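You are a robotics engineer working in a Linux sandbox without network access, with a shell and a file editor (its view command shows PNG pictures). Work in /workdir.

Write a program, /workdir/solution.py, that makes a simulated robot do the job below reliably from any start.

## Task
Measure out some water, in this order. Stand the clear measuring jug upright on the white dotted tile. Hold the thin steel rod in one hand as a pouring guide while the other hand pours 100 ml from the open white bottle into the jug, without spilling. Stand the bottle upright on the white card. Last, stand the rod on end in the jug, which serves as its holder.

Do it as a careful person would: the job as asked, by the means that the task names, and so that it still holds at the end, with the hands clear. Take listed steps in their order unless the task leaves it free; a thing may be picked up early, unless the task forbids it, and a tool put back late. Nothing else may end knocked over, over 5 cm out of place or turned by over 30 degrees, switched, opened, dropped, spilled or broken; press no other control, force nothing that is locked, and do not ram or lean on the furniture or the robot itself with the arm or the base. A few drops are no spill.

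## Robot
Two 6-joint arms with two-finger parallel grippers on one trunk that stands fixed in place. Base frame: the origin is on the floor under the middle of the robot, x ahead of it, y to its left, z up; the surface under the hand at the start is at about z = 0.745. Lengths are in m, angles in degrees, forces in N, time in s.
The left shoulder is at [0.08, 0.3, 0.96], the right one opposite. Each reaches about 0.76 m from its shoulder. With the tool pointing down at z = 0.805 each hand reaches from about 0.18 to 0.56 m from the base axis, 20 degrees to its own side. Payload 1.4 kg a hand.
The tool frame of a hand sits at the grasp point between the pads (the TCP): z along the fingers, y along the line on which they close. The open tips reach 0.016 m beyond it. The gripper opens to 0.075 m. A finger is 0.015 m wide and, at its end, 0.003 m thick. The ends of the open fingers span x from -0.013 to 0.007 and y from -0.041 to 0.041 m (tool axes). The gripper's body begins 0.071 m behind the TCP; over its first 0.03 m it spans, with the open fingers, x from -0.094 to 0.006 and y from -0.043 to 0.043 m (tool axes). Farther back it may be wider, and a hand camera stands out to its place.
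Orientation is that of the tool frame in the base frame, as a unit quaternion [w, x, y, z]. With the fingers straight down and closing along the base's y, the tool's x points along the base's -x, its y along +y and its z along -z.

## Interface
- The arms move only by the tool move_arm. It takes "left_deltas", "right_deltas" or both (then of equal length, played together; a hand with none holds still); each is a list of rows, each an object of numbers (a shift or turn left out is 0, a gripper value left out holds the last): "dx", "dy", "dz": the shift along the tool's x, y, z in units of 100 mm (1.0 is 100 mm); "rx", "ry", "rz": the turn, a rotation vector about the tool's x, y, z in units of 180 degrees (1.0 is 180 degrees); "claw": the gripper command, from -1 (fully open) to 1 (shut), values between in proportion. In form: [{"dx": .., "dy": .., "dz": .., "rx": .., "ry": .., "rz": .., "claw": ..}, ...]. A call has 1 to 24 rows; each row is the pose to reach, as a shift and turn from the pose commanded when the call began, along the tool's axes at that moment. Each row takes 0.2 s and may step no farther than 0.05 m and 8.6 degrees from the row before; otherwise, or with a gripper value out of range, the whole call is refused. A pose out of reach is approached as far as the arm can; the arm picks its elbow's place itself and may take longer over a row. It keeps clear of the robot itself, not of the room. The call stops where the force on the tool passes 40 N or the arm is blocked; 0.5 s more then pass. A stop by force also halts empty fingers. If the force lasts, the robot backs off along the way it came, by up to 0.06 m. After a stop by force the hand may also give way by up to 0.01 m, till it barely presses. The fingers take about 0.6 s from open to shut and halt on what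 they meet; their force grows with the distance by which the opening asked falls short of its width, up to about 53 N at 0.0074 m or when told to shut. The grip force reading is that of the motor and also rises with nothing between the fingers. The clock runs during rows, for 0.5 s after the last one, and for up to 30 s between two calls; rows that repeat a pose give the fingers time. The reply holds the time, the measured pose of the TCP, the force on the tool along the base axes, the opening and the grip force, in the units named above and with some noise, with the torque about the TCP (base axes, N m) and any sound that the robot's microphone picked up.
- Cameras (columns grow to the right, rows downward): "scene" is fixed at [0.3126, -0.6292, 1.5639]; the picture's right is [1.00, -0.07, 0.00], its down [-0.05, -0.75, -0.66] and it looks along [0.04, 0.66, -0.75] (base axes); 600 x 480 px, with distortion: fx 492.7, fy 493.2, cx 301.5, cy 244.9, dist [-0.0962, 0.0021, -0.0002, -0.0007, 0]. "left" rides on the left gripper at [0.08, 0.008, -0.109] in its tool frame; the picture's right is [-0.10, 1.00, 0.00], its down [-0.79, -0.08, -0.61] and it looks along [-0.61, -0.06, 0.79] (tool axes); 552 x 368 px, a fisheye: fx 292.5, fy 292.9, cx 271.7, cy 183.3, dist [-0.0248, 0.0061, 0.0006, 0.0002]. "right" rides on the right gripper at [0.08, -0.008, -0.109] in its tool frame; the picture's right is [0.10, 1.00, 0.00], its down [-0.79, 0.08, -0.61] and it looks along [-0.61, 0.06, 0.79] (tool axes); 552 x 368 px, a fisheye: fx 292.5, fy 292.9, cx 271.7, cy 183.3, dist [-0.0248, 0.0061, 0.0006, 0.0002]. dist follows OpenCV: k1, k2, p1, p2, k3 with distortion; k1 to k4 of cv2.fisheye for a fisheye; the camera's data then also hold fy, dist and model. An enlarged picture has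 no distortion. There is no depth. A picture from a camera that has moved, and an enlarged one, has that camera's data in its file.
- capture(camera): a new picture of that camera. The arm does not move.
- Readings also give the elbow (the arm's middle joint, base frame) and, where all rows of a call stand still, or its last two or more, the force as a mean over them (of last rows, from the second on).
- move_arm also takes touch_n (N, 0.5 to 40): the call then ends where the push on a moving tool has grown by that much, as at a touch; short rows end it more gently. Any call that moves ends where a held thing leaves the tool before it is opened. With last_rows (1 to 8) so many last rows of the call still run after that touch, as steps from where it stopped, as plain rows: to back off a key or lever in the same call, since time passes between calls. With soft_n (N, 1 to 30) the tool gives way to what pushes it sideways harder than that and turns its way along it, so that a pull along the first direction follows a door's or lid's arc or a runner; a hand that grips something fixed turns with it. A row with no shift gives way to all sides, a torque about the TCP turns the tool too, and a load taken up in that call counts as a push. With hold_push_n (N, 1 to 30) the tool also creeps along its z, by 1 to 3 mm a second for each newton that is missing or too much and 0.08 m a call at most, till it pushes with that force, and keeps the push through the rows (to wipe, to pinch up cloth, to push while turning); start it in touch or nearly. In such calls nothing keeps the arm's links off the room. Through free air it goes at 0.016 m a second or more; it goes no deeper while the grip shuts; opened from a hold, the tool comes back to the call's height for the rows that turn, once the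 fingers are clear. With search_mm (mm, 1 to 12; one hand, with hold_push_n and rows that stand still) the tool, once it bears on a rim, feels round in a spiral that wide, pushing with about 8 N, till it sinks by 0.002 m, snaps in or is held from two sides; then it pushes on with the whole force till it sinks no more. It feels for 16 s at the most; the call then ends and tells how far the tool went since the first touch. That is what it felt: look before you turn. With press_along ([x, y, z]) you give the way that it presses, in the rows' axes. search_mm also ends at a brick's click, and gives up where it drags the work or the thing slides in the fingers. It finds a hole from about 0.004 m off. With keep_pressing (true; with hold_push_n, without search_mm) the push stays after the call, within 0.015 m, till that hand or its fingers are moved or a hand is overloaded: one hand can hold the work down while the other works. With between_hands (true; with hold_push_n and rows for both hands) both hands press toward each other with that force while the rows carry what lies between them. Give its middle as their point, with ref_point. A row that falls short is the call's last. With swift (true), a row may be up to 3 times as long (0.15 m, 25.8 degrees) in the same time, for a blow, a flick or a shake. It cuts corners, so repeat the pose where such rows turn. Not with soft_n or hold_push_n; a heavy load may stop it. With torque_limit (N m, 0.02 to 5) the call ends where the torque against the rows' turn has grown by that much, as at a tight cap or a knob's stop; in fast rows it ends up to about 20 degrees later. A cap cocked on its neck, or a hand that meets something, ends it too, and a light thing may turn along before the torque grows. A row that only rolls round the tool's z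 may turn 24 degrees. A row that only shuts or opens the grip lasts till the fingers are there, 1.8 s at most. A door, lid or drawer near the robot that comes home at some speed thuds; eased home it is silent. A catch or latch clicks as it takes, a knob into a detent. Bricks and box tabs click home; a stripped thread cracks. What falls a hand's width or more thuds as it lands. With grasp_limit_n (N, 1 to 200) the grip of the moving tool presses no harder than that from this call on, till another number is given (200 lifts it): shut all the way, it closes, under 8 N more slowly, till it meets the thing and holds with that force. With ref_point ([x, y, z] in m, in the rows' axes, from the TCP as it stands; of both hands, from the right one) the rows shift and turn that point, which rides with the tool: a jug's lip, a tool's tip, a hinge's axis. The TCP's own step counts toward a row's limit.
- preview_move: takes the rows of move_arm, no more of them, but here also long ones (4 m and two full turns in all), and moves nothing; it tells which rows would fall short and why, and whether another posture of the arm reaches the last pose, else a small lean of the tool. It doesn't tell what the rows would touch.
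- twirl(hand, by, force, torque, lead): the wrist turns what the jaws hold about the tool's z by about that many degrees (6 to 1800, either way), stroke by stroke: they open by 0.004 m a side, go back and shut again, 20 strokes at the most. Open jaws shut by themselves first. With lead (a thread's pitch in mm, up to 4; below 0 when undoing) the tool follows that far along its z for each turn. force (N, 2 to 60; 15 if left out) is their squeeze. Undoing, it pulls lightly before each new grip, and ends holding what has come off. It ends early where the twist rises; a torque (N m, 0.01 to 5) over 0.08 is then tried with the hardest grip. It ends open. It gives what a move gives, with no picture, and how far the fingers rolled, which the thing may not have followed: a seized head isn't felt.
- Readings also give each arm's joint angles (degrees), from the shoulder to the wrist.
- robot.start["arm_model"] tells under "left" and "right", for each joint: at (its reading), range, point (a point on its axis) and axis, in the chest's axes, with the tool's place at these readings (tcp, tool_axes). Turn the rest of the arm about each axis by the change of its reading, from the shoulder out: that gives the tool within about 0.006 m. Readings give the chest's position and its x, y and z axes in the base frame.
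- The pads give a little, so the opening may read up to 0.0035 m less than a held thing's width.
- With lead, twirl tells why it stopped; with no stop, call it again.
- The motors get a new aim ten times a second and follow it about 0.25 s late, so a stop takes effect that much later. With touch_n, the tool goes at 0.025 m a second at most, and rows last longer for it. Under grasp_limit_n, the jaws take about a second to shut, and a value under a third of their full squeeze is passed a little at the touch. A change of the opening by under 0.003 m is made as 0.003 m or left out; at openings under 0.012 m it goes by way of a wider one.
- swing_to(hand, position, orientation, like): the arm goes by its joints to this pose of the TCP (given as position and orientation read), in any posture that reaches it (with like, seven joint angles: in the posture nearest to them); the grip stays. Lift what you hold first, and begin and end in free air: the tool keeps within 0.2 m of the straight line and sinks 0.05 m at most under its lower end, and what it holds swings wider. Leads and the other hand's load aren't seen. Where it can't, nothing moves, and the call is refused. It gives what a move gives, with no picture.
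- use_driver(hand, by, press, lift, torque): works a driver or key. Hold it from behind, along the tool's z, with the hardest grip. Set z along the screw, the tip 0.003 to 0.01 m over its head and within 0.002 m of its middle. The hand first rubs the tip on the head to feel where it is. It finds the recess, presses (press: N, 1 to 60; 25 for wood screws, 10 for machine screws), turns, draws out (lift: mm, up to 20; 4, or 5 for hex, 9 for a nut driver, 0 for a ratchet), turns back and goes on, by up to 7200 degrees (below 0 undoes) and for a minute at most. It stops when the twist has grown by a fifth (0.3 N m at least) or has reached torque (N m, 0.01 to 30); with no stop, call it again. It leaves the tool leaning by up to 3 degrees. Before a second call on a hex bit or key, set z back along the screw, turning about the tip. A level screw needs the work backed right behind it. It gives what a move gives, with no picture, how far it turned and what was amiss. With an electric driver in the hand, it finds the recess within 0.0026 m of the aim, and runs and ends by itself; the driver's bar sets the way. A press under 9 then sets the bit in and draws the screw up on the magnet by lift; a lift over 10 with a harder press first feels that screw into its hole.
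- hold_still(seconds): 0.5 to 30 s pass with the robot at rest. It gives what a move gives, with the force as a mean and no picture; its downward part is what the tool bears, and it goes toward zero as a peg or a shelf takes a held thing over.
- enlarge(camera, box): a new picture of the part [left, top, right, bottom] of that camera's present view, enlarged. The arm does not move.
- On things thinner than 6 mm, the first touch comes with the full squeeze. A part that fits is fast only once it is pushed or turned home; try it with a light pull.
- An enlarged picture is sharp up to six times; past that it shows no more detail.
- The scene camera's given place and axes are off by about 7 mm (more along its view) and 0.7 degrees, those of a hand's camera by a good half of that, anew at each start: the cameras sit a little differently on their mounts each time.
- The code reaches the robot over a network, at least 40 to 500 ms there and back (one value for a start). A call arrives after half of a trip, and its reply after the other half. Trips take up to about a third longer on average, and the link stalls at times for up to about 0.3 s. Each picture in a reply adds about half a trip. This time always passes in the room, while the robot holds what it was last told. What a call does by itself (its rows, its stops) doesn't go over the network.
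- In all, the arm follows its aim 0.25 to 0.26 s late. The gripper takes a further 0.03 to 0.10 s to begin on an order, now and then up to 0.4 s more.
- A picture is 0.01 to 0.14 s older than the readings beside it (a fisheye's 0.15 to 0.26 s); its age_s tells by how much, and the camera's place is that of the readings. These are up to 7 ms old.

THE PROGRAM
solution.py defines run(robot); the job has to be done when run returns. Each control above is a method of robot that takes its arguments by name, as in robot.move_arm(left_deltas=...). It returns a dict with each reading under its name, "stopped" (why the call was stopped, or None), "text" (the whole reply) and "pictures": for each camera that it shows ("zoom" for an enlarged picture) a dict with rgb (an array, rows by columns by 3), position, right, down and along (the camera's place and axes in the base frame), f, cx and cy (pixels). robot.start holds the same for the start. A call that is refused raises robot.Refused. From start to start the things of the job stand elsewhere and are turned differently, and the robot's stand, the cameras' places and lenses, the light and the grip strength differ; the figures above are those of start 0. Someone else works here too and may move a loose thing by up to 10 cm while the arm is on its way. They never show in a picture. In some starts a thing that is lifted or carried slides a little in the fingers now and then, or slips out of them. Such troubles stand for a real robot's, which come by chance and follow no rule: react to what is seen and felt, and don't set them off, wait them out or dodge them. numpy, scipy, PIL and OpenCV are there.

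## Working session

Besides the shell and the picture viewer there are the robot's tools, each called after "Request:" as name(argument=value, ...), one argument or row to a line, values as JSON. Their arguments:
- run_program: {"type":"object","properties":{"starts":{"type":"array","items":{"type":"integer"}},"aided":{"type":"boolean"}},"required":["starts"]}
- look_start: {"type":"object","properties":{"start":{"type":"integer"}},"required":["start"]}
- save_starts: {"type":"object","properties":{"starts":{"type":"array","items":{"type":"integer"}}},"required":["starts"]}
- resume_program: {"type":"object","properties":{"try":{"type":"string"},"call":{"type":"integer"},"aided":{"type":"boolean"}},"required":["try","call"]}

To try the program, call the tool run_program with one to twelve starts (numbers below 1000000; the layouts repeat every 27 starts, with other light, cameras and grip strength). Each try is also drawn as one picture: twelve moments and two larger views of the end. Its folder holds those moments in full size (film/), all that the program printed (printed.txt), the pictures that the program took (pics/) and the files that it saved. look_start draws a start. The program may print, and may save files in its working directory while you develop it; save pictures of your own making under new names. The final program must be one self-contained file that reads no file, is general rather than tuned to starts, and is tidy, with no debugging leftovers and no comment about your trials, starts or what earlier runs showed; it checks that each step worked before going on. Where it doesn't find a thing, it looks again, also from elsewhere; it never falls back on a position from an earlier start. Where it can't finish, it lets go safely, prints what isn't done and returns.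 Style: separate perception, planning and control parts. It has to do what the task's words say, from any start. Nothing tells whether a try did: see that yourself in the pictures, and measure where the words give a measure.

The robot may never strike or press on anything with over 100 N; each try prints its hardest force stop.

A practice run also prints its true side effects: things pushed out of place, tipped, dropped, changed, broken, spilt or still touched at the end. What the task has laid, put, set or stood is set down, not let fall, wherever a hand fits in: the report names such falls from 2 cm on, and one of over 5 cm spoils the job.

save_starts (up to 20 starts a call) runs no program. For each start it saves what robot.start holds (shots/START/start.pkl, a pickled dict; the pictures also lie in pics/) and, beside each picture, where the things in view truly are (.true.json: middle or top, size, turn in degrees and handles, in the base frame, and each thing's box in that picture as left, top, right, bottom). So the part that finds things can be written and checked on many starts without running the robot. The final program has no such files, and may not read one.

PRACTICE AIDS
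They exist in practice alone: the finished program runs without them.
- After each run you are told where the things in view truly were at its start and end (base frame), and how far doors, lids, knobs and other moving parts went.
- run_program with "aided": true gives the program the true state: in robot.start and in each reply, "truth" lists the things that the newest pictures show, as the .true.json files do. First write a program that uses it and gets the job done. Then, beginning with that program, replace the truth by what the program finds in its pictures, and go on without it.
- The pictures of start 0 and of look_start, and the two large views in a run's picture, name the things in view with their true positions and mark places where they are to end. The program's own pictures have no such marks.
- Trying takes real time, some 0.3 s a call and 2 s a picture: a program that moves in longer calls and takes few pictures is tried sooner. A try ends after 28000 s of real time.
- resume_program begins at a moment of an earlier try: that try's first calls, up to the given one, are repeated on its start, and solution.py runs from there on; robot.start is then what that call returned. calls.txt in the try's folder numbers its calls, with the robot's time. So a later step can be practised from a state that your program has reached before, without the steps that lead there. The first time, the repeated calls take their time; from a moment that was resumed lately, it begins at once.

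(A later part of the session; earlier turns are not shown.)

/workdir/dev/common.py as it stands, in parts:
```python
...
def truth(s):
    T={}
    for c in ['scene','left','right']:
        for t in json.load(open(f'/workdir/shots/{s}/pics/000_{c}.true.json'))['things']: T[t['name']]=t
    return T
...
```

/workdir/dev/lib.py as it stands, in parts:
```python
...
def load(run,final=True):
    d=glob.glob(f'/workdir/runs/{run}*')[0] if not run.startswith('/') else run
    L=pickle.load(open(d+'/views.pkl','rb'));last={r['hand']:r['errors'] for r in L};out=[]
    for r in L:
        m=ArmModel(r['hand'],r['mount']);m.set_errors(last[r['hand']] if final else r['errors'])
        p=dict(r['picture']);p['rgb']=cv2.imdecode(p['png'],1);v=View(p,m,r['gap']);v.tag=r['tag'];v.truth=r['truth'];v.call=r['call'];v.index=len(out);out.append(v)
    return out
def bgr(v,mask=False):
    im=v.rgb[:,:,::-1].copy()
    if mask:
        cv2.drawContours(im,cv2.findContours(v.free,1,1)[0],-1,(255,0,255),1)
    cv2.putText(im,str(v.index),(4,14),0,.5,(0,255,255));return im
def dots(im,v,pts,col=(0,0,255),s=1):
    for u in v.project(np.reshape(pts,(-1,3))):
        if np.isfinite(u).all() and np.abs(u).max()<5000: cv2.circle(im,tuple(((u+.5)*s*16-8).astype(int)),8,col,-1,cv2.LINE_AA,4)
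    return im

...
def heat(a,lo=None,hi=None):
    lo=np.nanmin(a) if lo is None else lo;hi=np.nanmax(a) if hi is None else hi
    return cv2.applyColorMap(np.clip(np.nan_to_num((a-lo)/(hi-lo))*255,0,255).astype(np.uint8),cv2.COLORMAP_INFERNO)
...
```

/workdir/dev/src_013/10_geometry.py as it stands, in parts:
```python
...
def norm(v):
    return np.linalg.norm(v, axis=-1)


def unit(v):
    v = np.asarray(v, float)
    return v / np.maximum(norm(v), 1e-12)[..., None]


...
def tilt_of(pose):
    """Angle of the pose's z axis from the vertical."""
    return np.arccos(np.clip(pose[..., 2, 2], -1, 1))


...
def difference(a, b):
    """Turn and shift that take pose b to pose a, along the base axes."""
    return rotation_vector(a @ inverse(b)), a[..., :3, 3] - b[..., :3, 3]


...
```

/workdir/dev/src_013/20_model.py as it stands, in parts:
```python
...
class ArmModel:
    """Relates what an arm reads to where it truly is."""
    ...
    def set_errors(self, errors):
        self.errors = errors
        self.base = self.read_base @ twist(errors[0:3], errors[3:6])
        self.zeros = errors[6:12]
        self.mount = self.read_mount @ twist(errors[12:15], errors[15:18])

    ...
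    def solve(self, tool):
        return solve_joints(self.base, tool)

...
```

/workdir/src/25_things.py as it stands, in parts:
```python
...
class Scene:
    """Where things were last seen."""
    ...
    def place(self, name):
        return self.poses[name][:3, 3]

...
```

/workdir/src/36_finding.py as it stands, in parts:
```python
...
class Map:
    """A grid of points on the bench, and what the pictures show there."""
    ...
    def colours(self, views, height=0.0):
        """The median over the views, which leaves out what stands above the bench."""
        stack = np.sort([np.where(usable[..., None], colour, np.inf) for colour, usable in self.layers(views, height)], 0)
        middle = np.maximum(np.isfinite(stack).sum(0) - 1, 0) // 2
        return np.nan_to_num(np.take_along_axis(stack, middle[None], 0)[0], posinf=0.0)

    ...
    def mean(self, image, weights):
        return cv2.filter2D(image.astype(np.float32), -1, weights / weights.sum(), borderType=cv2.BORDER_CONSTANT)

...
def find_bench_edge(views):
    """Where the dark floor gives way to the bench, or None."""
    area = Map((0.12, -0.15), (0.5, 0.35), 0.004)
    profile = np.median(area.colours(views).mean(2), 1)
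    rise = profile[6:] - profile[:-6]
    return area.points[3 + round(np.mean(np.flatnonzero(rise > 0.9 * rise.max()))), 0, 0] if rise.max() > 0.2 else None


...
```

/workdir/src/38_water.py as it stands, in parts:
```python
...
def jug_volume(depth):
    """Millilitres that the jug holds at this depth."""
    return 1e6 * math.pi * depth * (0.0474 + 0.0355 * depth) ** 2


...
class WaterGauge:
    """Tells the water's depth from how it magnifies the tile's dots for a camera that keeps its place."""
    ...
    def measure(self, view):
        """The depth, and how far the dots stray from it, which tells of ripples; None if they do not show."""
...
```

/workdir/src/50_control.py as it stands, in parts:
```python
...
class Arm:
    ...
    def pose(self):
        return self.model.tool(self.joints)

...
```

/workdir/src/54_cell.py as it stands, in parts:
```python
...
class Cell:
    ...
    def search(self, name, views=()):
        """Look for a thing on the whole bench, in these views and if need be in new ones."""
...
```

View /tmp/m.png

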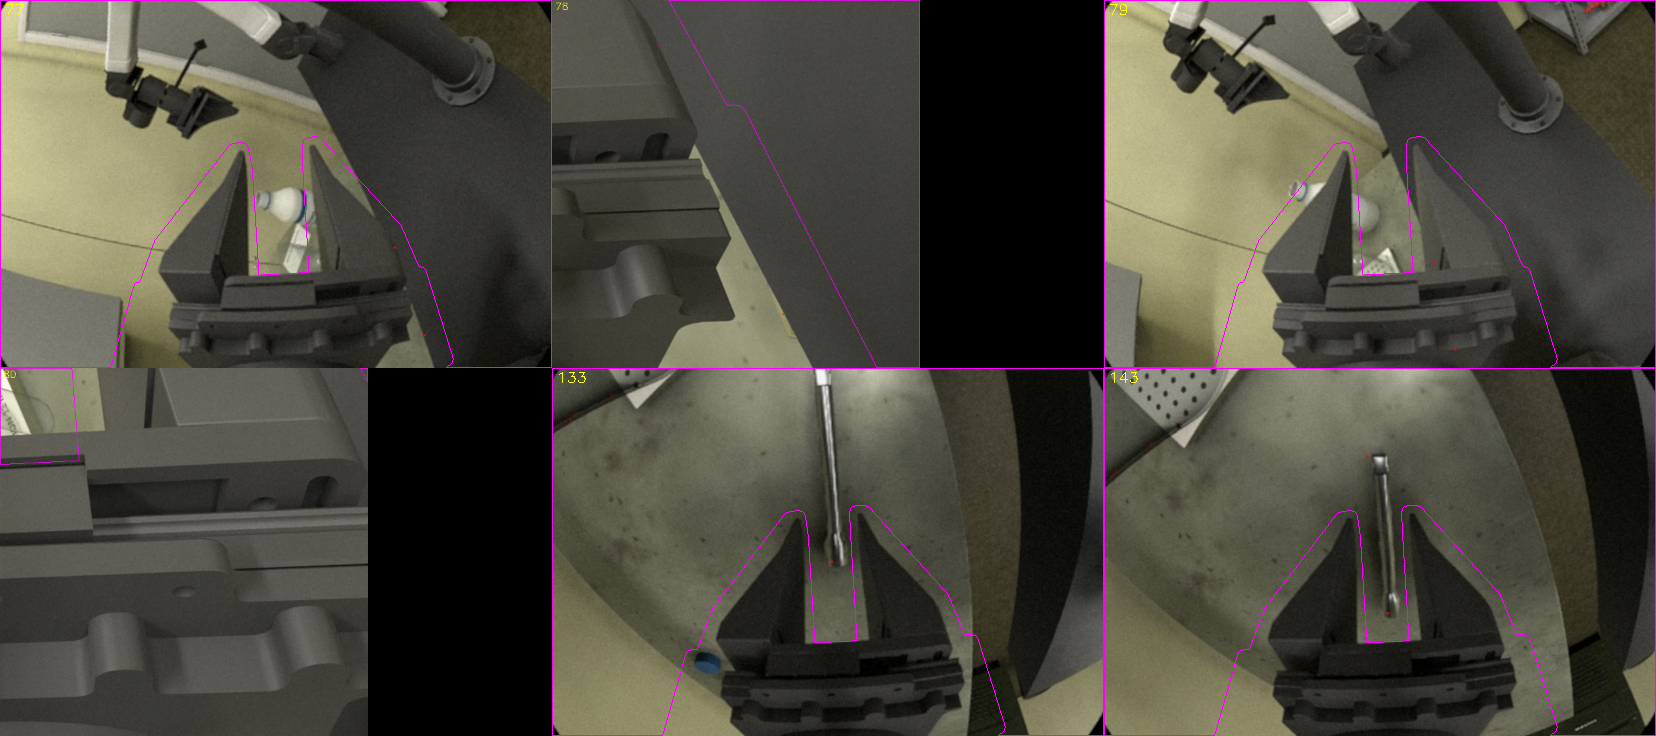

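```bash
cd /workdir && grep -h -i "out of reach" runs/01[5-8]*/printed.txt | cut -c1-700 | head; cat exp/e7.py | head -40; grep -v level runs/014_start21/printed.txt | cut -c1-170 | tail -42
```

```text
     ["right hand out of reach, approached as far as the arm can: row 8 (row 8: the arm would meet the robot's body; short by 0.027 m and 5.0 degrees)", "right joints allow a turn about the tool's z of: [0.0, -90.0]"] [28.7, -24.5, 0.0, 132.4, 75.0, 66.3, -11.3]
     ["right hand out of reach, approached as far as the arm can: row 5 (row 5: the arm would meet the robot's body; short by 0.029 m and 4.0 degrees)", "right joints allow a turn about the tool's z of: [0.0, -90.0]"] [-2.2, -17.8, 0.0, 135.4, 64.5, 87.9, -9.8]
     ["right hand out of reach, approached as far as the arm can: row 5 (row 5: the arm would meet the robot's body; short by 0.017 m and 3.0 degrees)", "right joints allow a turn about the tool's z of: [0.0, -30.0]"] [-3.6, -23.0, 0.0, 135.9, 71.0, 87.6, -13.0]
     ["right hand out of reach, approached as far as the arm can: row 17 (row 17: the arm would meet the robot's body; short by 0.018 m and 4.0 degrees)", "right joints allow a turn about the tool's z of: [90.0, -150.0]"] [70.4, -40.9, 0.0, 133.2, 17.7, 44.8, 28.1]
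def _dose(self,pour,gauge,wide,tilt):
    print('gauge dots',gauge.usable.sum());vol=0;n=0
    while vol<97 and tilt<rad(97) and n<30:
        new=tilt_to_pour(tilt,35 if vol<3 else np.clip(.6*(100-vol),4,35));self.tip(pour,tilt,new);tilt=new
        for k in range(4):
            n+=1;self.link.wait(1.5 if k==0 else 3);m=self.read_gauge(gauge,wide);B=self.right.pose@self.right.in_hand
            if m is None: print('no dots');continue
            last=vol;vol=jug_volume(m[0]);gauge.depth=m[0];print(f'  t {_REC["t"]:.1f} tilt {np.degrees(tilt):.2f} is {np.degrees(tilt_of(B)):.2f} holds {bottle_holds(tilt_of(B)):.0f} depth {m[0]*1e3:.2f} vol {vol:.1f} stray {m[1]*1e3:.3f} n {m[3]} slide',(m[2][2:]*1e3).round(2),'view',len(_REC['views'])-1)
            if abs(vol-last)<3 or vol>97: break
    self.left.look();self.tip(pour,tilt,tilt-rad(8));self.link.wait(4);m=self.read_gauge(gauge,wide);print('final',m and jug_volume(m[0]))
    self.tip(pour,tilt-rad(8),0.)
Job.dose=_dose
[183 t387 v86] still there bottle True
[188 t397 v86] grip right (0, 200) 0.067 56.0 [1.6, -0.6, 1.5]
[190 t399 v87] in hand bottle 0.30 change [1.4 1.3 1.1] [-0.3 -1.5  0.6] err [-2. -1. -0.] yaw -0/-161 tilt 2.7/4
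[190 t399 v87] == done take_bottle
[190 t399 v87] pour bearing 120 back -0.012 slant 42 bottle 116.0 -0.9
[193 t412 v88] find jug 1 0.40 err [1. 2. 1.] yaw 27/27 tilt 0.0/0
[193 t412 v88] still there jug True
[195 t417 v89] in hand bottle 0.24 change [-0.7  0.2  0.8] [-0.  -0.6  0. ] err [-0. -0.  1.] yaw 119/-101 tilt 1.6/4
[196 t417 v90] in hand rod 0.45 change [1.6 1.6 0. ] [-0.6  0.7 -0. ] err [-2.  3.  4.] yaw 137/139 tilt 40.0/101
[201 t427 v90] == done line_up
[208 t439 v92] in hand bottle 0.25 change [-0.1 -0.7  0.4] [ 0.2 -0.7 -0.4] err [-2. -2.  3.] yaw 120/-115 tilt 49.8/52
[209 t439 v93] gauge usable 31
[333 t679 v147] == done dose
[338 t693 v148] in hand bottle 0.27 change [ 1.6 -0.1 -2.5] [ 0.   2.4 -0.1] err [-2. -1.  1.] yaw 97/-123 tilt 3.3/4
[343 t704 v148] grip right (0.075,) 0.0751 0.0 [-3.6, 1.0, 1.8]
[350 t715 v152] find bottle 4 0.53 err [ 0. -0. -2.] yaw 0/-122 tilt 0.0/0
[356 t726 v156] find card 4 0.56 err [-2.  0.  1.] yaw 132/-48 tilt 0.0/0
[356 t726 v156] == done stand_bottle
Trouble in standing the rod in the jug: the right arm finds no way.
[364 t749 v160] grip left (0,) 0.0101 49.8 [1.8, -1.1, -1.5]
Trouble in standing the rod in the jug: the right arm finds no way.
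[373 t774 v164] grip left (0,) 0.0101 49.8 [1.5, -1.2, -1.6]
Trouble in standing the rod in the jug: the right arm finds no way.
[379 t790 v166] grip left (0,) 0.0101 49.9 [0.6, -1.0, -0.2]
[390 t814 v172] find jug 6 0.28 err [-1. -0.  1.] yaw 27/27 tilt 0.0/0
[390 t814 v172]   turn 0.00 err [ -2. -15.   1.] yaw -38/27 tilt 0.0/0
[392 t822 v173] in hand rod 0.48 change [-1.2 -1.3 -0. ] [ 0.  -0.5  0. ] err [-1.  3.  5.] yaw 139/140 tilt 41.8/100
[392 t822 v173] rod rest None
Trouble in standing the rod in the jug: there is no way to stand the rod in the jug.
[393 t825 v173] grip left (0,) 0.0101 49.7 [0.6, -0.5, -1.1]
[406 t848 v180] find jug 6 0.29 err [ -2. -15.   1.] yaw -38/27 tilt 0.0/0
[406 t848 v180]   turn 0.00 err [-11. -21.   1.] yaw -80/27 tilt 0.0/0
[408 t855 v181] in hand rod 0.47 change [0.3 0.1 0. ] [-0.3  0.1 -0. ] err [-1.  2.  5.] yaw 138/140 tilt 41.5/100
[408 t855 v181] rod rest None
Trouble in standing the rod in the jug: there is no way to stand the rod in the jug.
[409 t858 v181] grip left (0,) 0.0101 50.0 [0.8, -0.4, -1.8]
[412 t863 v181] grip left (0,) 0.0101 49.8 [-0.7, -0.3, -1.0]
[418 t885 v181] grip left (0, 1.5) 0.0107 5.7 [-4.8, -1.9, 0.0]
[420 t893 v181] grip left (0.03,) 0.0299 0.0 [-0.1, -0.5, 1.5]
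Not done: standing the rod in the jug.
The jug holds about 111 ml.
real time 1663 cpu 81 calls 428 pictures 182
```

```bash
cd /workdir && for s in 1 4 8 15 21 0; do echo "-- $s"; grep level runs/014_start$s/printed.txt | sed -E 's/\[([0-9]+) t([0-9]+) v([0-9]+)\] level //' | awk '{n=NF-4; printf "%s:%s(n%d) ", $2,$3,n}'; echo; done; grep level runs/014_start1/printed.txt | tail -5 | cut -c1-300
```

```text
-- 1
65.8:-0.7(n1) 71.6:0.0(n1) 75.0:-0.4(n1) 77.3:-5.8(n1) 79.4:-5.2(n1) 81.3:-6.4(n3) 83.1:-2.4(n1) 84.9:0.0(n1) 86.8:27.7(n12) 88.7:49.7(n12) 90.4:82.8(n12) 91.0:91.6(n12) 91.3:90.2(n12) 91.6:93.3(n12) 91.9:94.0(n12) 92.1:103.7(n12) 82.1:106.2(n12) 
-- 4
65.8:0.7(n1) 71.5:2.6(n1) 75.0:2.6(n1) 77.3:2.9(n1) 79.3:0.5(n1) 81.2:1.1(n1) 83.1:0.8(n1) 84.9:1.4(n1) 86.8:0.2(n1) 88.7:23.4(n12) 90.6:52.0(n6) 92.4:78.0(n10) 93.3:96.2(n11) 93.5:97.8(n4) 83.5:97.1(n4) 
-- 8
65.8:-0.1(n1) 71.5:-0.4(n1) 75.0:-0.6(n1) 77.3:-0.5(n1) 79.4:1.3(n1) 81.2:-0.0(n1) 83.1:42.7(n12) 84.9:44.5(n7) 86.6:72.1(n12) 87.5:77.4(n7) 88.3:92.5(n7) 88.5:100.4(n8) 78.5:101.0(n4) 
-- 15
65.8:0.7(n1) 71.6:-1.0(n1) 75.0:-1.1(n1) 77.3:2.0(n1) 79.4:18.0(n10) 81.3:54.9(n12) 82.7:73.3(n5) 83.5:88.0(n12) 83.9:93.6(n7) 84.1:93.2(n12) 84.3:92.1(n12) 84.6:91.6(n12) 84.8:103.1(n12) 74.8:104.3(n12) 
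-- 21
65.8:0.6(n1) 71.5:0.4(n1) 75.0:-0.7(n1) 77.3:0.0(n1) 79.4:-4.1(n1) 81.2:-3.9(n1) 83.1:-4.3(n1) 84.9:-4.3(n1) 86.8:32.4(n8) 88.7:57.1(n6) 90.1:85.7(n8) 90.6:85.0(n4) 91.1:97.4(n5) 91.3:97.1(n4) 91.5:112.7(n7) 81.5:110.7(n4) 
-- 0
65.8:1.4(n1) 71.6:0.0(n1) 75.0:-0.2(n1) 77.3:0.2(n1) 79.4:-1.7(n1) 81.2:24.6(n7) 83.1:63.3(n9) 84.2:93.9(n12) 84.4:89.5(n6) 84.8:90.9(n5) 85.0:97.4(n7) 85.2:98.2(n4) 75.2:100.5(n4) 
[368 t606 v161] level tilt 91.3 90.2 ml ['88.2/0.026', '88.7/0.015', '87.4/0.028', '86.7/0.036', '89.5/0.032', '90.3/0.026', '89.9/0.017', '91.0/0.013', '87.6/0.033', '87.9/0.020', '89.9/0.027', '89.1/0.023']
[393 t642 v173] level tilt 91.6 93.3 ml ['90.4/0.066', '103.0/0.065', '96.2/0.124', '96.2/0.051', '91.6/0.045', '94.1/0.046', '95.8/0.058', '94.2/0.058', '93.4/0.022', '91.9/0.045', '90.1/0.032', '91.3/0.024']
[418 t678 v185] level tilt 91.9 94.0 ml ['93.4/0.066', '95.5/0.073', '92.6/0.031', '92.7/0.041', '93.4/0.033', '91.9/0.023', '91.6/0.032', '92.6/0.056', '92.2/0.047', '92.8/0.051', '92.4/0.038', '91.7/0.045']
[443 t714 v197] level tilt 92.1 103.7 ml ['101.9/0.055', '112.4/0.047', '99.3/0.057', '109.2/0.085', '108.4/0.063', '103.5/0.052', '103.2/0.042', '102.3/0.028', '102.7/0.034', '101.2/0.040', '100.4/0.038', '104.0/0.063']
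[468 t750 v209] level tilt 82.1 106.2 ml ['105.1/0.055', '104.4/0.051', '104.9/0.059', '104.0/0.036', '102.6/0.045', '105.1/0.062', '103.6/0.053', '103.0/0.049', '104.4/0.055', '104.6/0.046', '106.8/0.066', '104.4/0.064']
```

```bash
cd /workdir/dev && cat > q2.py <<'E'
from lib import *
import re
for s in (15,21,1,8,0):
    d=f'/workdir/runs/014_start{s}';L=pickle.load(open(d+'/views.pkl','rb'));print('--',s)
    m=ArmModel('right',[r for r in L if r['hand']=='right'][0]['mount']);m.set_errors([r for r in L if r['hand']=='right'][-1]['errors'])
    for l in open(d+'/printed.txt'):
        g=re.match(r'\[\d+ t(\d+) v(\d+)\] level tilt ([\d.]+) ([-\d.]+) ml',l)
        if g and float(g[4])>10:
            h,ih,p=L[int(g[2])]['held']['right'];print(g[3],f'is {np.degrees(tilt_of(p@ih)):.2f}',g[4],np.degrees(m.solve(p)).round(2))
E
python3 q2.py
```

```text
-- 15
79.4 is 77.60 18.0 [ 56.77  17.57 103.3   33.22 -40.79 -54.51]
81.3 is 79.65 54.9 [ 57.22  17.82 102.69  34.01 -42.43 -55.43]
82.7 is 81.09 73.3 [ 57.46  17.96 102.4   34.27 -43.95 -55.7 ]
83.5 is 81.96 88.0 [ 57.71  18.27 101.61  34.77 -45.04 -55.68]
83.9 is 82.63 93.6 [ 57.92  18.24 101.67  34.81 -45.66 -55.89]
84.1 is 82.67 93.2 [ 57.98  18.43 101.36  35.15 -45.7  -55.74]
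84.3 is 82.81 92.1 [ 58.02  18.52 101.36  35.01 -45.82 -55.86]
84.6 is 82.80 91.6 [ 57.95  18.67 101.01  35.37 -45.79 -55.75]
84.8 is 83.50 103.1 [ 58.08  18.56 101.55  34.46 -46.33 -56.57]
74.8 is 73.86 104.3 [ 55.51  16.33 104.78  31.25 -37.61 -53.78]
-- 21
86.8 is 86.36 32.4 [ 21.1    7.86 119.09   7.89 -18.24 -94.39]
88.7 is 87.96 57.1 [ 21.57   7.61 119.07   7.62 -19.52 -95.41]
90.1 is 89.90 85.7 [ 22.1    7.31 119.71   6.01 -21.11 -96.48]
90.6 is 90.28 85.0 [ 22.21   7.27 119.58   5.99 -21.5  -96.62]
91.1 is 91.04 97.4 [ 22.42   7.16 119.68   5.52 -22.11 -97.07]
91.3 is 91.18 97.1 [ 22.44   7.07 119.82   5.35 -22.17 -97.21]
91.5 is 91.71 112.7 [ 22.64   6.95 119.96   4.88 -22.73 -97.36]
81.5 is 81.95 110.7 [ 19.56   8.01 117.6    8.96 -13.96 -91.99]
-- 1
86.8 is 84.63 27.7 [ 55.06  10.94 106.47  44.14 -36.11 -50.8 ]
88.7 is 86.54 49.7 [ 55.52  11.6  105.55  45.35 -37.82 -50.84]
90.4 is 88.82 82.8 [ 56.24  12.39 104.58  46.54 -40.09 -50.71]
91.0 is 89.14 91.6 [ 56.32  12.35 104.34  46.9  -40.35 -50.83]
91.3 is 89.38 90.2 [ 56.51  12.54 104.    47.16 -40.68 -50.69]
91.6 is 89.76 93.3 [ 56.51  12.65 103.71  47.61 -41.   -50.64]
91.9 is 89.85 94.0 [ 56.52  12.76 103.57  47.65 -41.11 -50.64]
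92.1 is 90.47 103.7 [ 56.64  13.02 103.36  48.   -41.6  -50.66]
82.1 is 81.39 106.2 [ 53.67   9.03 109.28  40.38 -33.6  -51.36]
-- 8
83.1 is 82.03 42.7 [ 24.77  10.48 114.31   9.74 -12.   -95.91]
84.9 is 84.04 44.5 [ 25.5   10.23 114.59   9.11 -13.91 -96.82]
86.6 is 85.58 72.1 [ 25.8    9.81 114.99   7.94 -14.95 -97.71]
87.5 is 86.67 77.4 [ 25.98   9.68 115.23   7.03 -15.71 -98.33]
88.3 is 87.57 92.5 [ 26.16   9.55 115.37   6.58 -16.44 -98.85]
88.5 is 88.01 100.4 [ 26.35   9.41 115.45   6.48 -16.81 -99.1 ]
78.5 is 78.71 101.0 [ 23.2   10.34 112.65  10.99  -8.23 -94.37]
-- 0
81.2 is 79.58 24.6 [ 41.35   0.35 129.45  12.74 -25.59 -79.31]
83.1 is 81.59 63.3 [ 41.81   0.29 129.31  12.61 -27.36 -80.42]
84.2 is 82.80 93.9 [ 41.98   0.25 129.44  12.01 -28.23 -81.38]
84.4 is 82.94 89.5 [ 42.1    0.19 129.51  11.94 -28.42 -81.38]
84.8 is 83.61 90.9 [ 42.35   0.23 129.49  11.77 -29.21 -81.48]
85.0 is 84.05 97.4 [ 42.35   0.12 129.53  11.54 -29.45 -81.97]
85.2 is 84.05 98.2 [ 42.37   0.19 129.29  11.73 -29.46 -81.95]
75.2 is 74.51 100.5 [ 39.24   0.38 129.06  12.71 -20.39 -77.67]
```

```bash
cd /workdir && for s in 4 21 8 0; do echo "-- $s"; grep level runs/014_start$s/printed.txt | sed -E "s/\[([0-9]+) t([0-9]+) v([0-9]+)\] level //; s/[][',]//g; s/\/0\./\//g" | awk 'NF>5' | cut -c1-160; done; grep -n "^  t \|final" runs/01[01]_start0/printed.txt | cut -c1-150 | head -50
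```

```text
-- 4
tilt 88.7 23.4 ml 0.8/090 18.6/115 11.9/089 15.0/071 22.9/092 32.6/068 28.0/092 26.5/045 23.8/037 28.1/017 29.8/013 31.6/013
tilt 90.6 52.0 ml 40.8/034 53.2/031 56.5/019 56.9/021 58.3/015 58.7/013
tilt 92.4 78.0 ml 58.5/057 80.1/042 87.0/033 89.1/020 85.1/030 90.5/012 84.3/009 83.2/009 82.3/009 84.6/009
tilt 93.3 96.2 ml 98.6/045 101.2/035 98.1/030 100.5/027 111.1/058 104.8/036 106.3/035 104.1/022 100.6/008 99.2/008 103.3/009
tilt 93.5 97.8 ml 104.4/007 103.2/007 102.3/008 103.9/007
tilt 83.5 97.1 ml 102.6/009 104.0/007 103.0/008 102.3/008
-- 21
tilt 86.8 32.4 ml 36.6/220 30.6/091 29.8/047 32.6/053 33.1/021 33.4/025 31.5/020 30.7/016
tilt 88.7 57.1 ml 74.5/330 60.4/039 57.7/013 57.7/018 56.1/021 56.3/021
tilt 90.1 85.7 ml 76.3/052 81.3/069 86.5/039 87.7/041 84.8/021 89.4/018 85.2/015 86.0/018
tilt 90.6 85.0 ml 84.5/025 85.3/019 84.1/021 89.1/021
tilt 91.1 97.4 ml 97.1/068 97.9/023 96.8/026 96.6/022 98.1/015
tilt 91.3 97.1 ml 96.6/019 98.6/015 97.4/015 96.1/026
tilt 91.5 112.7 ml 99.7/077 105.9/085 106.7/059 111.1/023 113.2/018 112.7/021 112.6/021
tilt 81.5 110.7 ml 111.7/021 110.6/021 110.3/018 110.6/018
-- 8
tilt 83.1 42.7 ml -1.1/060 1.7/034 -0.5/055 -4.9/048 6.3/167 10.8/107 13.7/117 43.5/176 42.1/174 43.4/169 42.3/170 41.6/169
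tilt 84.9 44.5 ml 20.2/210 16.9/182 27.6/148 42.0/018 43.9/024 44.0/024 44.8/014
tilt 86.6 72.1 ml 57.7/074 67.0/030 65.5/034 65.5/025 64.0/011 62.7/011 70.9/023 66.6/032 70.3/023 73.9/022 72.8/028 69.6/011
tilt 87.5 77.4 ml 79.3/037 74.9/043 82.4/016 77.1/014 76.6/013 75.8/012 77.3/012
tilt 88.3 92.5 ml 70.6/067 92.9/023 98.5/025 92.3/011 91.5/009 90.2/011 93.2/011
tilt 88.5 100.4 ml 99.1/012 98.9/045 100.3/016 99.4/033 100.4/013 100.1/013 99.5/012 99.1/010
tilt 78.5 101.0 ml 98.7/008 100.4/009 100.9/009 100.4/009
-- 0
tilt 81.2 24.6 ml 29.3/305 0.2/242 41.0/047 27.4/008 26.5/011 28.8/009 26.1/012
tilt 83.1 63.3 ml 59.6/076 52.8/032 67.5/017 69.2/017 68.2/017 61.1/011 65.3/010 66.9/015 66.1/011
tilt 84.2 93.9 ml 94.4/092 83.2/020 89.5/043 95.2/044 87.7/026 89.7/029 88.4/040 90.1/026 93.3/035 96.7/024 95.9/031 96.7/015
tilt 84.4 89.5 ml 99.6/012 99.3/013 93.1/013 91.9/012 91.4/014 91.9/011
tilt 84.8 90.9 ml 103.7/027 92.4/013 97.2/023 93.4/011 93.3/011
tilt 85.0 97.4 ml 110.1/041 104.9/027 103.5/037 105.3/012 99.6/011 99.4/012 100.1/011
tilt 85.2 98.2 ml 101.3/010 101.3/010 100.0/010 99.3/010
tilt 75.2 100.5 ml 103.9/013 103.0/010 102.6/012 102.9/008
```

```bash
cd /workdir/dev && cat > q3.py <<'E'
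from lib import *
import re,copy
for s in (21,4,1):
    d=f'/workdir/runs/014_start{s}';L=pickle.load(open(d+'/views.pkl','rb'));V=load(d);print('--',s)
    txt=open(d+'/printed.txt').read()
    a=int(re.search(r'v(\d+)\] gauge usable',txt)[1]);b=int(re.search(r'v(\d+)\] == done dose',txt)[1])
    sc=Scene(poses=L[a]['scene']);g=WaterGauge(V[a],sc.dots(),sc['jug'],0.);g2=WaterGauge(V[a],sc.dots(),sc['jug'],0.)
    print('dist',norm(V[a].eye-sc.place('jug')).round(3),'elev',np.degrees(math.asin(unit(V[a].eye-sc.place('jug'))[2])).round())
    for i in list(range(a+1,a+10))+list(range(b-11,b+1)):
        v=V[i];w=copy.copy(v);w.pose=V[a].pose;w.eye=V[a].eye
        if i==b-11: g.depth=g2.depth=.0135
        m=g.measure(v);m2=g2.measure(w);sp,wy=difference(v.pose,V[a].pose)
        print(i,(wy@V[a].pose[:3,:3]*1e3).round(2),np.degrees(sp@V[a].pose[:3,:3]).round(3),f'{jug_volume(m[0]):.1f}/{m[1]*1e3:.3f}  fixed {jug_volume(m2[0]):.1f}/{m2[1]*1e3:.3f}')
E
python3 q3.py
```

```text
-- 21
dist 0.356 elev 67.0
94 [-0.31  0.03 -0.26] [ 0.015 -0.035 -0.027] 1.2/0.006  fixed -11.8/0.008
95 [-0.24  0.03 -0.35] [0.013 0.001 0.001] 1.5/0.007  fixed -7.2/0.008
96 [-0.1  -0.01 -0.37] [0.009 0.046 0.037] -0.1/0.008  fixed -1.8/0.012
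97 [-0.06  0.09 -0.37] [0.008 0.08  0.065] 0.9/0.008  fixed 3.6/0.013
98 [-0.12  0.11 -0.44] [0.034 0.094 0.04 ] -3.7/0.011  fixed -2.8/0.016
99 [-0.19  0.14 -0.5 ] [0.037 0.093 0.039] -3.9/0.010  fixed -5.0/0.015
100 [-0.19  0.14 -0.5 ] [0.041 0.1   0.044] -4.3/0.007  fixed -4.7/0.015
101 [-0.18  0.14 -0.5 ] [0.042 0.108 0.051] -4.4/0.011  fixed -3.8/0.017
102 [-0.12  0.13 -0.58] [0.044 0.118 0.056] 36.6/0.220  fixed 35.6/0.201
136 [-1.72  0.43 -2.08] [ 0.122 -0.108 -0.152] 96.1/0.026  fixed 21.3/0.045
137 [-1.79  0.46 -2.15] [ 0.128 -0.111 -0.161] 99.7/0.077  fixed 24.9/0.085
138 [-1.79  0.46 -2.15] [ 0.125 -0.114 -0.165] 105.9/0.085  fixed 26.6/0.118
139 [-1.79  0.46 -2.15] [ 0.128 -0.119 -0.171] 106.7/0.059  fixed 25.8/0.075
140 [-1.79  0.46 -2.15] [ 0.13  -0.119 -0.173] 111.1/0.023  fixed 32.4/0.042
141 [-1.86  0.49 -2.21] [ 0.135 -0.122 -0.179] 113.2/0.018  fixed 31.2/0.048
142 [-1.86  0.49 -2.21] [ 0.135 -0.124 -0.179] 112.7/0.021  fixed 30.6/0.061
143 [-1.86  0.49 -2.21] [ 0.138 -0.128 -0.185] 112.6/0.021  fixed 29.2/0.050
144 [-1.9   0.39 -2.22] [ 0.142 -0.131 -0.187] 111.7/0.020  fixed 27.3/0.059
145 [-1.86  0.48 -2.21] [ 0.157 -0.129 -0.2  ] 110.6/0.022  fixed 27.2/0.066
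146 [-1.8   0.46 -2.28] [ 0.157 -0.132 -0.202] 110.3/0.018  fixed 25.3/0.046
147 [-1.8   0.46 -2.28] [ 0.158 -0.136 -0.207] 110.6/0.018  fixed 24.8/0.054
-- 4
dist 0.358 elev 75.0
93 [-0.18  0.19 -0.32] [ 0.017 -0.033 -0.036] 1.4/0.004  fixed -9.5/0.005
94 [-0.33  0.28 -0.75] [ 0.034 -0.055 -0.061] 4.0/0.004  fixed -17.1/0.006
95 [-0.42  0.47 -0.96] [ 0.049 -0.077 -0.079] 5.3/0.004  fixed -21.1/0.009
96 [ 0.08  0.46 -1.32] [ 0.045 -0.059  0.015] 6.9/0.003  fixed -21.1/0.008
97 [ 0.01  0.59 -1.46] [ 0.054 -0.08  -0.006] 5.1/0.006  fixed -21.1/0.009
98 [-0.13  0.75 -1.54] [ 0.058 -0.089 -0.035] 6.2/0.006  fixed -21.1/0.010
99 [ 0.01  0.8  -1.56] [ 0.055 -0.07  -0.005] 6.0/0.005  fixed -21.1/0.009
100 [ 0.11  0.91 -1.64] [ 0.057 -0.067  0.007] 6.7/0.004  fixed -21.1/0.010
101 [ 0.19  0.88 -1.69] [ 0.059 -0.055  0.029] 5.8/0.004  fixed -21.1/0.011
137 [ 0.33  1.99 -3.02] [ 0.192 -0.168 -0.017] 104.0/0.022  fixed 23.3/0.026
138 [ 0.3   2.06 -3.09] [ 0.195 -0.172 -0.026] 100.5/0.008  fixed 16.2/0.023
139 [ 0.3   2.06 -3.09] [ 0.198 -0.179 -0.034] 99.2/0.008  fixed 14.8/0.023
140 [ 0.18  2.12 -3.27] [ 0.182 -0.158 -0.051] 103.3/0.009  fixed 13.3/0.025
141 [ 0.15  2.18 -3.34] [ 0.184 -0.164 -0.06 ] 104.4/0.007  fixed 11.6/0.027
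142 [ 0.15  2.18 -3.34] [ 0.189 -0.166 -0.066] 103.2/0.007  fixed 10.7/0.027
143 [ 0.15  2.18 -3.34] [ 0.187 -0.17  -0.071] 102.3/0.008  fixed 9.8/0.025
144 [ 0.12  2.25 -3.41] [ 0.19  -0.175 -0.073] 103.9/0.007  fixed 8.5/0.025
145 [ 0.12  2.25 -3.41] [ 0.191 -0.178 -0.082] 102.6/0.009  fixed 7.3/0.023
146 [ 0.09  2.31 -3.48] [ 0.193 -0.182 -0.084] 104.0/0.007  fixed 6.0/0.025
147 [ 0.09  2.31 -3.48] [ 0.194 -0.187 -0.094] 103.0/0.008  fixed 4.4/0.028
148 [ 0.09  2.31 -3.48] [ 0.194 -0.19  -0.098] 102.3/0.008  fixed 3.8/0.029
-- 1
dist 0.379 elev 69.0
92 [-0.08 -0.01 -0.21] [-0.009 -0.041  0.007] -1.4/0.013  fixed -9.8/0.012
93 [-0.2   0.05 -0.36] [-0.015 -0.076  0.007] -0.0/0.010  fixed -16.0/0.012
94 [-0.26  0.07 -0.44] [-0.022 -0.11   0.011] -0.8/0.019  fixed -21.1/0.014
95 [-0.28  0.18 -0.24] [-0.03  -0.133  0.011] -6.7/0.017  fixed -21.1/0.020
96 [-0.3   0.14 -0.38] [-0.033 -0.164  0.015] -6.3/0.015  fixed -21.1/0.015
97 [-0.36  0.17 -0.46] [-0.038 -0.188  0.019] -8.4/0.021  fixed -21.1/0.021
98 [-0.42  0.2  -0.53] [-0.043 -0.207  0.017] -7.8/0.018  fixed -21.1/0.021
99 [-0.44  0.16 -0.67] [-0.044 -0.225  0.017] -7.0/0.015  fixed -21.1/0.020
100 [-0.5   0.19 -0.75] [-0.047 -0.247  0.02 ] -6.2/0.020  fixed -21.1/0.026Traceback (most recent call last):
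  File "/workdir/dev/q3.py", line 13, in <module>
    print(i,(wy@V[a].pose[:3,:3]*1e3).round(2),np.degrees(sp@V[a].pose[:3,:3]).round(3),f'{jug_volume(m[0]):.1f}/{m[1]*1e3:.3f}  fixed {jug_volume(m2[0]):.1f}/{m2[1]*1e3:.3f}')
                                                                                                                                                   ~~^^^
TypeError: 'NoneType' object is not subscriptable
```

```bash
cd /workdir/dev && cat > q4.py <<'E'
from lib import *
import re
ims=[]
for s in (21,4,1,8):
    d=f'/workdir/runs/014_start{s}';V=load(d)
    txt=open(d+'/printed.txt').read()
    a=int(re.search(r'v(\d+)\] gauge usable',txt)[1]);b=int(re.search(r'v(\d+)\] == done dose',txt)[1])
    print(V[a].rgb.shape,V[a].focal)
    ims.append(np.vstack([cv2.resize(bgr(V[i]),(440,440),interpolation=cv2.INTER_AREA) for i in (a,b-5)]))
cv2.imwrite('/tmp/m.png',np.hstack(ims))
E
python3 q4.py
```

```text
(552, 552, 3) [1159.1 1159.1]
(552, 552, 3) [1139.8 1139.8]
(552, 552, 3) [1400.3 1400.3]
(552, 552, 3) [1441.5 1441.5]
```

View /tmp/m.png

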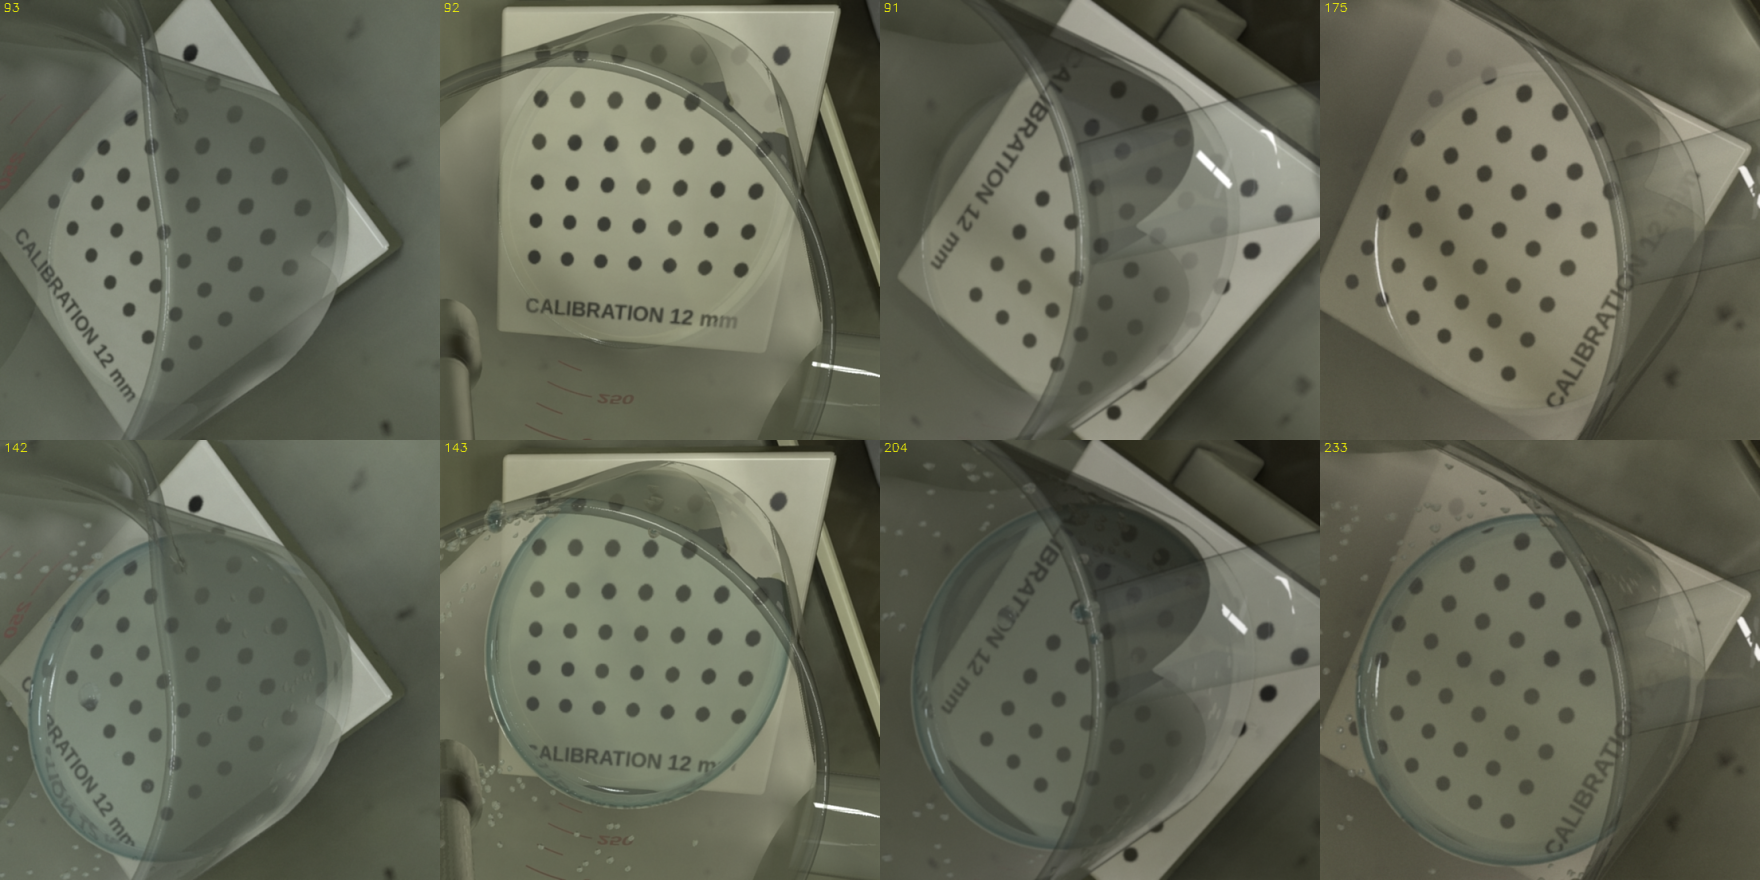

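```bash
cd /workdir && grep -v level runs/014_start8/printed.txt | cut -c1-150 | head -22; grep -v level runs/014_start8/printed.txt | cut -c1-150 | tail -24; cat dev/plan3.py | head -30
```

```text
[100 t142 v53] calibrate 20 1.2 0.7
[100 t142 v53] tile [-0.0028 -0.0067  0.    ] err [0. 0. 8.] yaw -154/-154 tilt 0.0/0
[100 t142 v53] find bottle 26 0.60 err [-3. -1.  0.] yaw 0/-1 tilt 0.0/0
[100 t142 v53] find card 26 0.33 err [-328.  -58.    1.] yaw 88/10 tilt 0.0/0
[112 t170 v57] find card 4 0.25 err [-325.  677.    1.] yaw 89/10 tilt 0.0/0
[135 t221 v65] find card 8 0.31 err [-329.  -59.    1.] yaw 89/10 tilt 0.0/0
[174 t299 v80] find card 12 0.33 err [-328.  -60.    1.] yaw 88/10 tilt 0.0/0
Trouble in finding the things: the card is not to be seen.
[266 t419 v132] calibrate 20 1.2 0.7
[266 t419 v132] tile [-0.0028 -0.0067  0.    ] err [-1.  0.  8.] yaw -154/-154 tilt 0.0/0
[266 t419 v132] find bottle 26 0.61 err [-3. -1.  0.] yaw 0/-1 tilt 0.0/0
[266 t419 v132] find card 26 0.82 err [-3. -5.  1.] yaw 9/10 tilt 0.0/0
[266 t419 v132] find rod 26 0.39 err [-3. -6. -2.] yaw -38/145 tilt 91.6/0
[266 t419 v132] find jug 26 0.34 err [27. -7.  1.] yaw 0/169 tilt 0.0/0
[266 t419 v132]   turn 0.03 err [-1. -4.  1.] yaw 166/169 tilt 0.0/0
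[266 t419 v132] == done get_bearings
[275 t452 v138] find jug 6 0.44 err [30. -5.  1.] yaw 0/169 tilt 0.0/0
[275 t452 v138]   turn 0.37 err [ 2. -3.  1.] yaw 171/169 tilt 0.0/0
[277 t456 v138] grip left (0.035,) 0.035 0.2 [-3.7, 4.0, -0.5]
[279 t461 v139] find jug 1 0.45 err [ 40. -13.   1.] yaw 0/169 tilt 0.0/0
[279 t461 v139] still there jug True
[284 t469 v139] grip left (0, 200) 0.0075 52.7 [-4.4, 1.1, 0.3]
[359 t598 v169] pour bearing 130 back 0.003 slant 34 bottle 116.0 -0.9
[361 t605 v170] find jug 1 0.37 err [-2. -6.  1.] yaw 156/155 tilt 0.0/0
[361 t605 v170] still there jug True
[363 t610 v171] in hand bottle 0.34 change [-0.3  0.1  0.3] [ 0.  -0.2  0. ] err [-1.  1.  2.] yaw 130/79 tilt 2.6/4
[364 t610 v172] in hand rod 0.36 change [1.9 1.3 0. ] [0.1 0.8 0. ] err [-2. -1.  2.] yaw 111/112 tilt 33.3/108
[369 t618 v172] == done line_up
[374 t625 v174] in hand bottle 0.25 change [-0.1  2.6 13.1] [ 0.1 -2.6 -0.2] err [ 1.  2. -7.] yaw 130/67 tilt 48.1/51
[375 t625 v175] gauge usable 33
[514 t832 v238] == done dose
[521 t845 v240] in hand bottle 0.23 change [ 0.9 -1.1 -0.2] [-0.  -2.5  0. ] err [ 3.  2. -4.] yaw 83/31 tilt 3.9/3
[529 t858 v240] grip right (0.075,) 0.075 0.0 [12.4, 0.7, -0.9]
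[537 t871 v244] find bottle 4 0.52 err [-1. -4.  0.] yaw 82/37 tilt 0.0/0
[543 t879 v248] find card 4 0.51 err [-1. -5.  1.] yaw 9/9 tilt 0.0/0
[543 t879 v248] == done stand_bottle
[553 t897 v254] find jug 6 0.34 err [-1.  1.  1.] yaw 156/157 tilt 0.0/0
[553 t897 v254]   turn 0.38 err [-1.  1.  1.] yaw 156/157 tilt 0.0/0
[556 t908 v255] in hand rod 0.46 change [-0.4 -0.4 -0. ] [-0.3 -0.2 -0. ] err [-0. -0.  3.] yaw 112/113 tilt 33.4/106
[556 t908 v255] rod rest [43. 23.]
[566 t928 v260] in hand rod 0.32 change [3.2 1.2 1.7] [-1.   0.3 -0. ] err [-2.  2. -1.] yaw 121/121 tilt 41.7/56
[578 t949 v260] grip left (0.022,) 0.0221 0.1 [2.1, -2.3, 1.0]
[587 t964 v264] rod in jug 0.40 err [-0.  1. -2.] yaw 113/116 tilt 31.2/63
[587 t964 v264] == done stand_rod
The jug holds about 101 ml.
real time 1863 cpu 84 calls 599 pictures 265
from lib import *
from common import truth
import time
def scene_of(s):
    T=truth(s);sc=Scene(T['bottle cap']['centre'][0]-.34);sc.poses={n:true_pose(T,n) for n in ('jug','tile','bottle','card','rod','cap')};return sc
_v=load('007')
M={h:[x.model for x in _v if x.model.name==h][0] for h in SIDES}
for m in M.values(): m.set_errors(np.zeros(18))
def park(h): return tool_pose([.27,.33*SIDES[h],1.0],-rad(20)*SIDES[h],rad(78))
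def sp(h,sc,without=(),other=True):
    o='left' if h=='right' else 'right'
    return Space(M[h],hand_balls(.075),obstacles(sc,without)+[Space(M[o],hand_balls(.075),[]).as_obstacle(M[o].solve(park(o)))]*other)
if __name__=='__main__':
  for s in range(27):
    sc=scene_of(s);t=time.time()
    J={h:plan_jug_grasp(sp(h,sc,['jug']),sc['jug'],sc.place('tile')) for h in SIDES};out=[f"{h[0]}{J[h][0] if J[h] else 0:.1f}" for h in SIDES]
    h=max(J,key=lambda h:J[h][0] if J[h] else 0);g=J[h][1];_,tool,way=plan_set_down(sp(h,sc,['jug']),'jug',inverse(g),raised(sc['jug'],CARRY)@g,sc.place('tile'))
    sc.poses['jug']=tool@inverse(g);out+=[f"yaw{np.degrees(yaw_of(sc['jug'])):4.0f} n{len(way)} {time.time()-t:.1f}s"];t=time.time()
    S=sp('left',sc,['rod']);R=plan_rod_raising(S,sc['rod'])
    if R is None:
        Q=plan_rod_shift(S,sc);out+=['shift',None if Q is None else f"{norm(difference(Q[0],Q[1])[1]):.2f} {np.degrees(norm(difference(Q[0],Q[1])[0])):.0f}"]
    out+=[f'{time.time()-t:.1f}s'];t=time.time()
    del sc.poses['rod']
    b=inverse(tool_pose([0,0,.08],0,rad(25)));S=sp('right',sc,['bottle'],False);P=pours(S,sc['jug'],b);out+=[len(P),f'{time.time()-t:.1f}s'];t=time.time()
    rod=shift([0,0,PAD_DEPTH+ROD_PINCH])@turn(Y,math.pi);dots=apply(sc['tile']@shift(-TILE_MIDDLE),TILE_DOTS);dots=dots[norm(dots-sc.place('jug'))<.04]
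    F=[]
    for score,pour,bh in P[::2]:
        G=plan_guide(sp('left',sc,['bottle'],False),loaded(S,'bottle',bh),pour,bh,rod,dots)
        if G: F.append((score+G[0],score,pour,G))
    if F:
```

```bash
cd /workdir/dev && cat > q5.py <<'E'
from lib import *
d='/workdir/runs/014_start8';L=pickle.load(open(d+'/views.pkl','rb'));V=load(d);T=V[-1].truth
print({k:np.round(t['centre'],3).tolist() for k,t in V[60].truth.items()})
ims=[]
for a,b in ((0,54),(54,58),(81,133)):
    W=[v for v in V[a:b] if v.fisheye is not None];sc=Scene(L[b+1]['edge']);print(a,b,[ (r['edge'] and round(r['edge'],3)) for r in L[a:b+2:8]],sc.bench_edge,find_bench_edge(W))
    sc2=Scene(.25);area=Map((.1,-.45),(.85,.6),.002);c=area.colours(W).mean(2);ims.append(heat(c,-1,1)[::-1,::-1])
cv2.imwrite('/tmp/m.png',np.hstack(ims))
E
python3 q5.py
```

```text
{'measuring jug': [0.68, 0.06, 0.817], 'calibration tile': [0.472, -0.094, 0.753], 'extension bar': [0.469, 0.243, 0.754], 'water bottle': [0.511, -0.276, 0.839], 'index card': [0.755, -0.203, 0.746], 'bottle cap': [0.73, 0.27, 0.753], 'right wall cupboard door': [0.637, 0.101, 1.449]}
0 54 [0.19, np.float64(0.396), np.float64(0.396), np.float64(0.396), np.float64(0.396), np.float64(0.396), np.float64(0.396)] 0.28800000000000014 0.30800000000000016
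54 58 [np.float64(0.288)] 0.28800000000000014 0.3800000000000002
81 133 [np.float64(0.288), np.float64(0.38), np.float64(0.38), np.float64(0.38), np.float64(0.38), np.float64(0.38), np.float64(0.38)] 0.38800000000000023 0.38800000000000023
```

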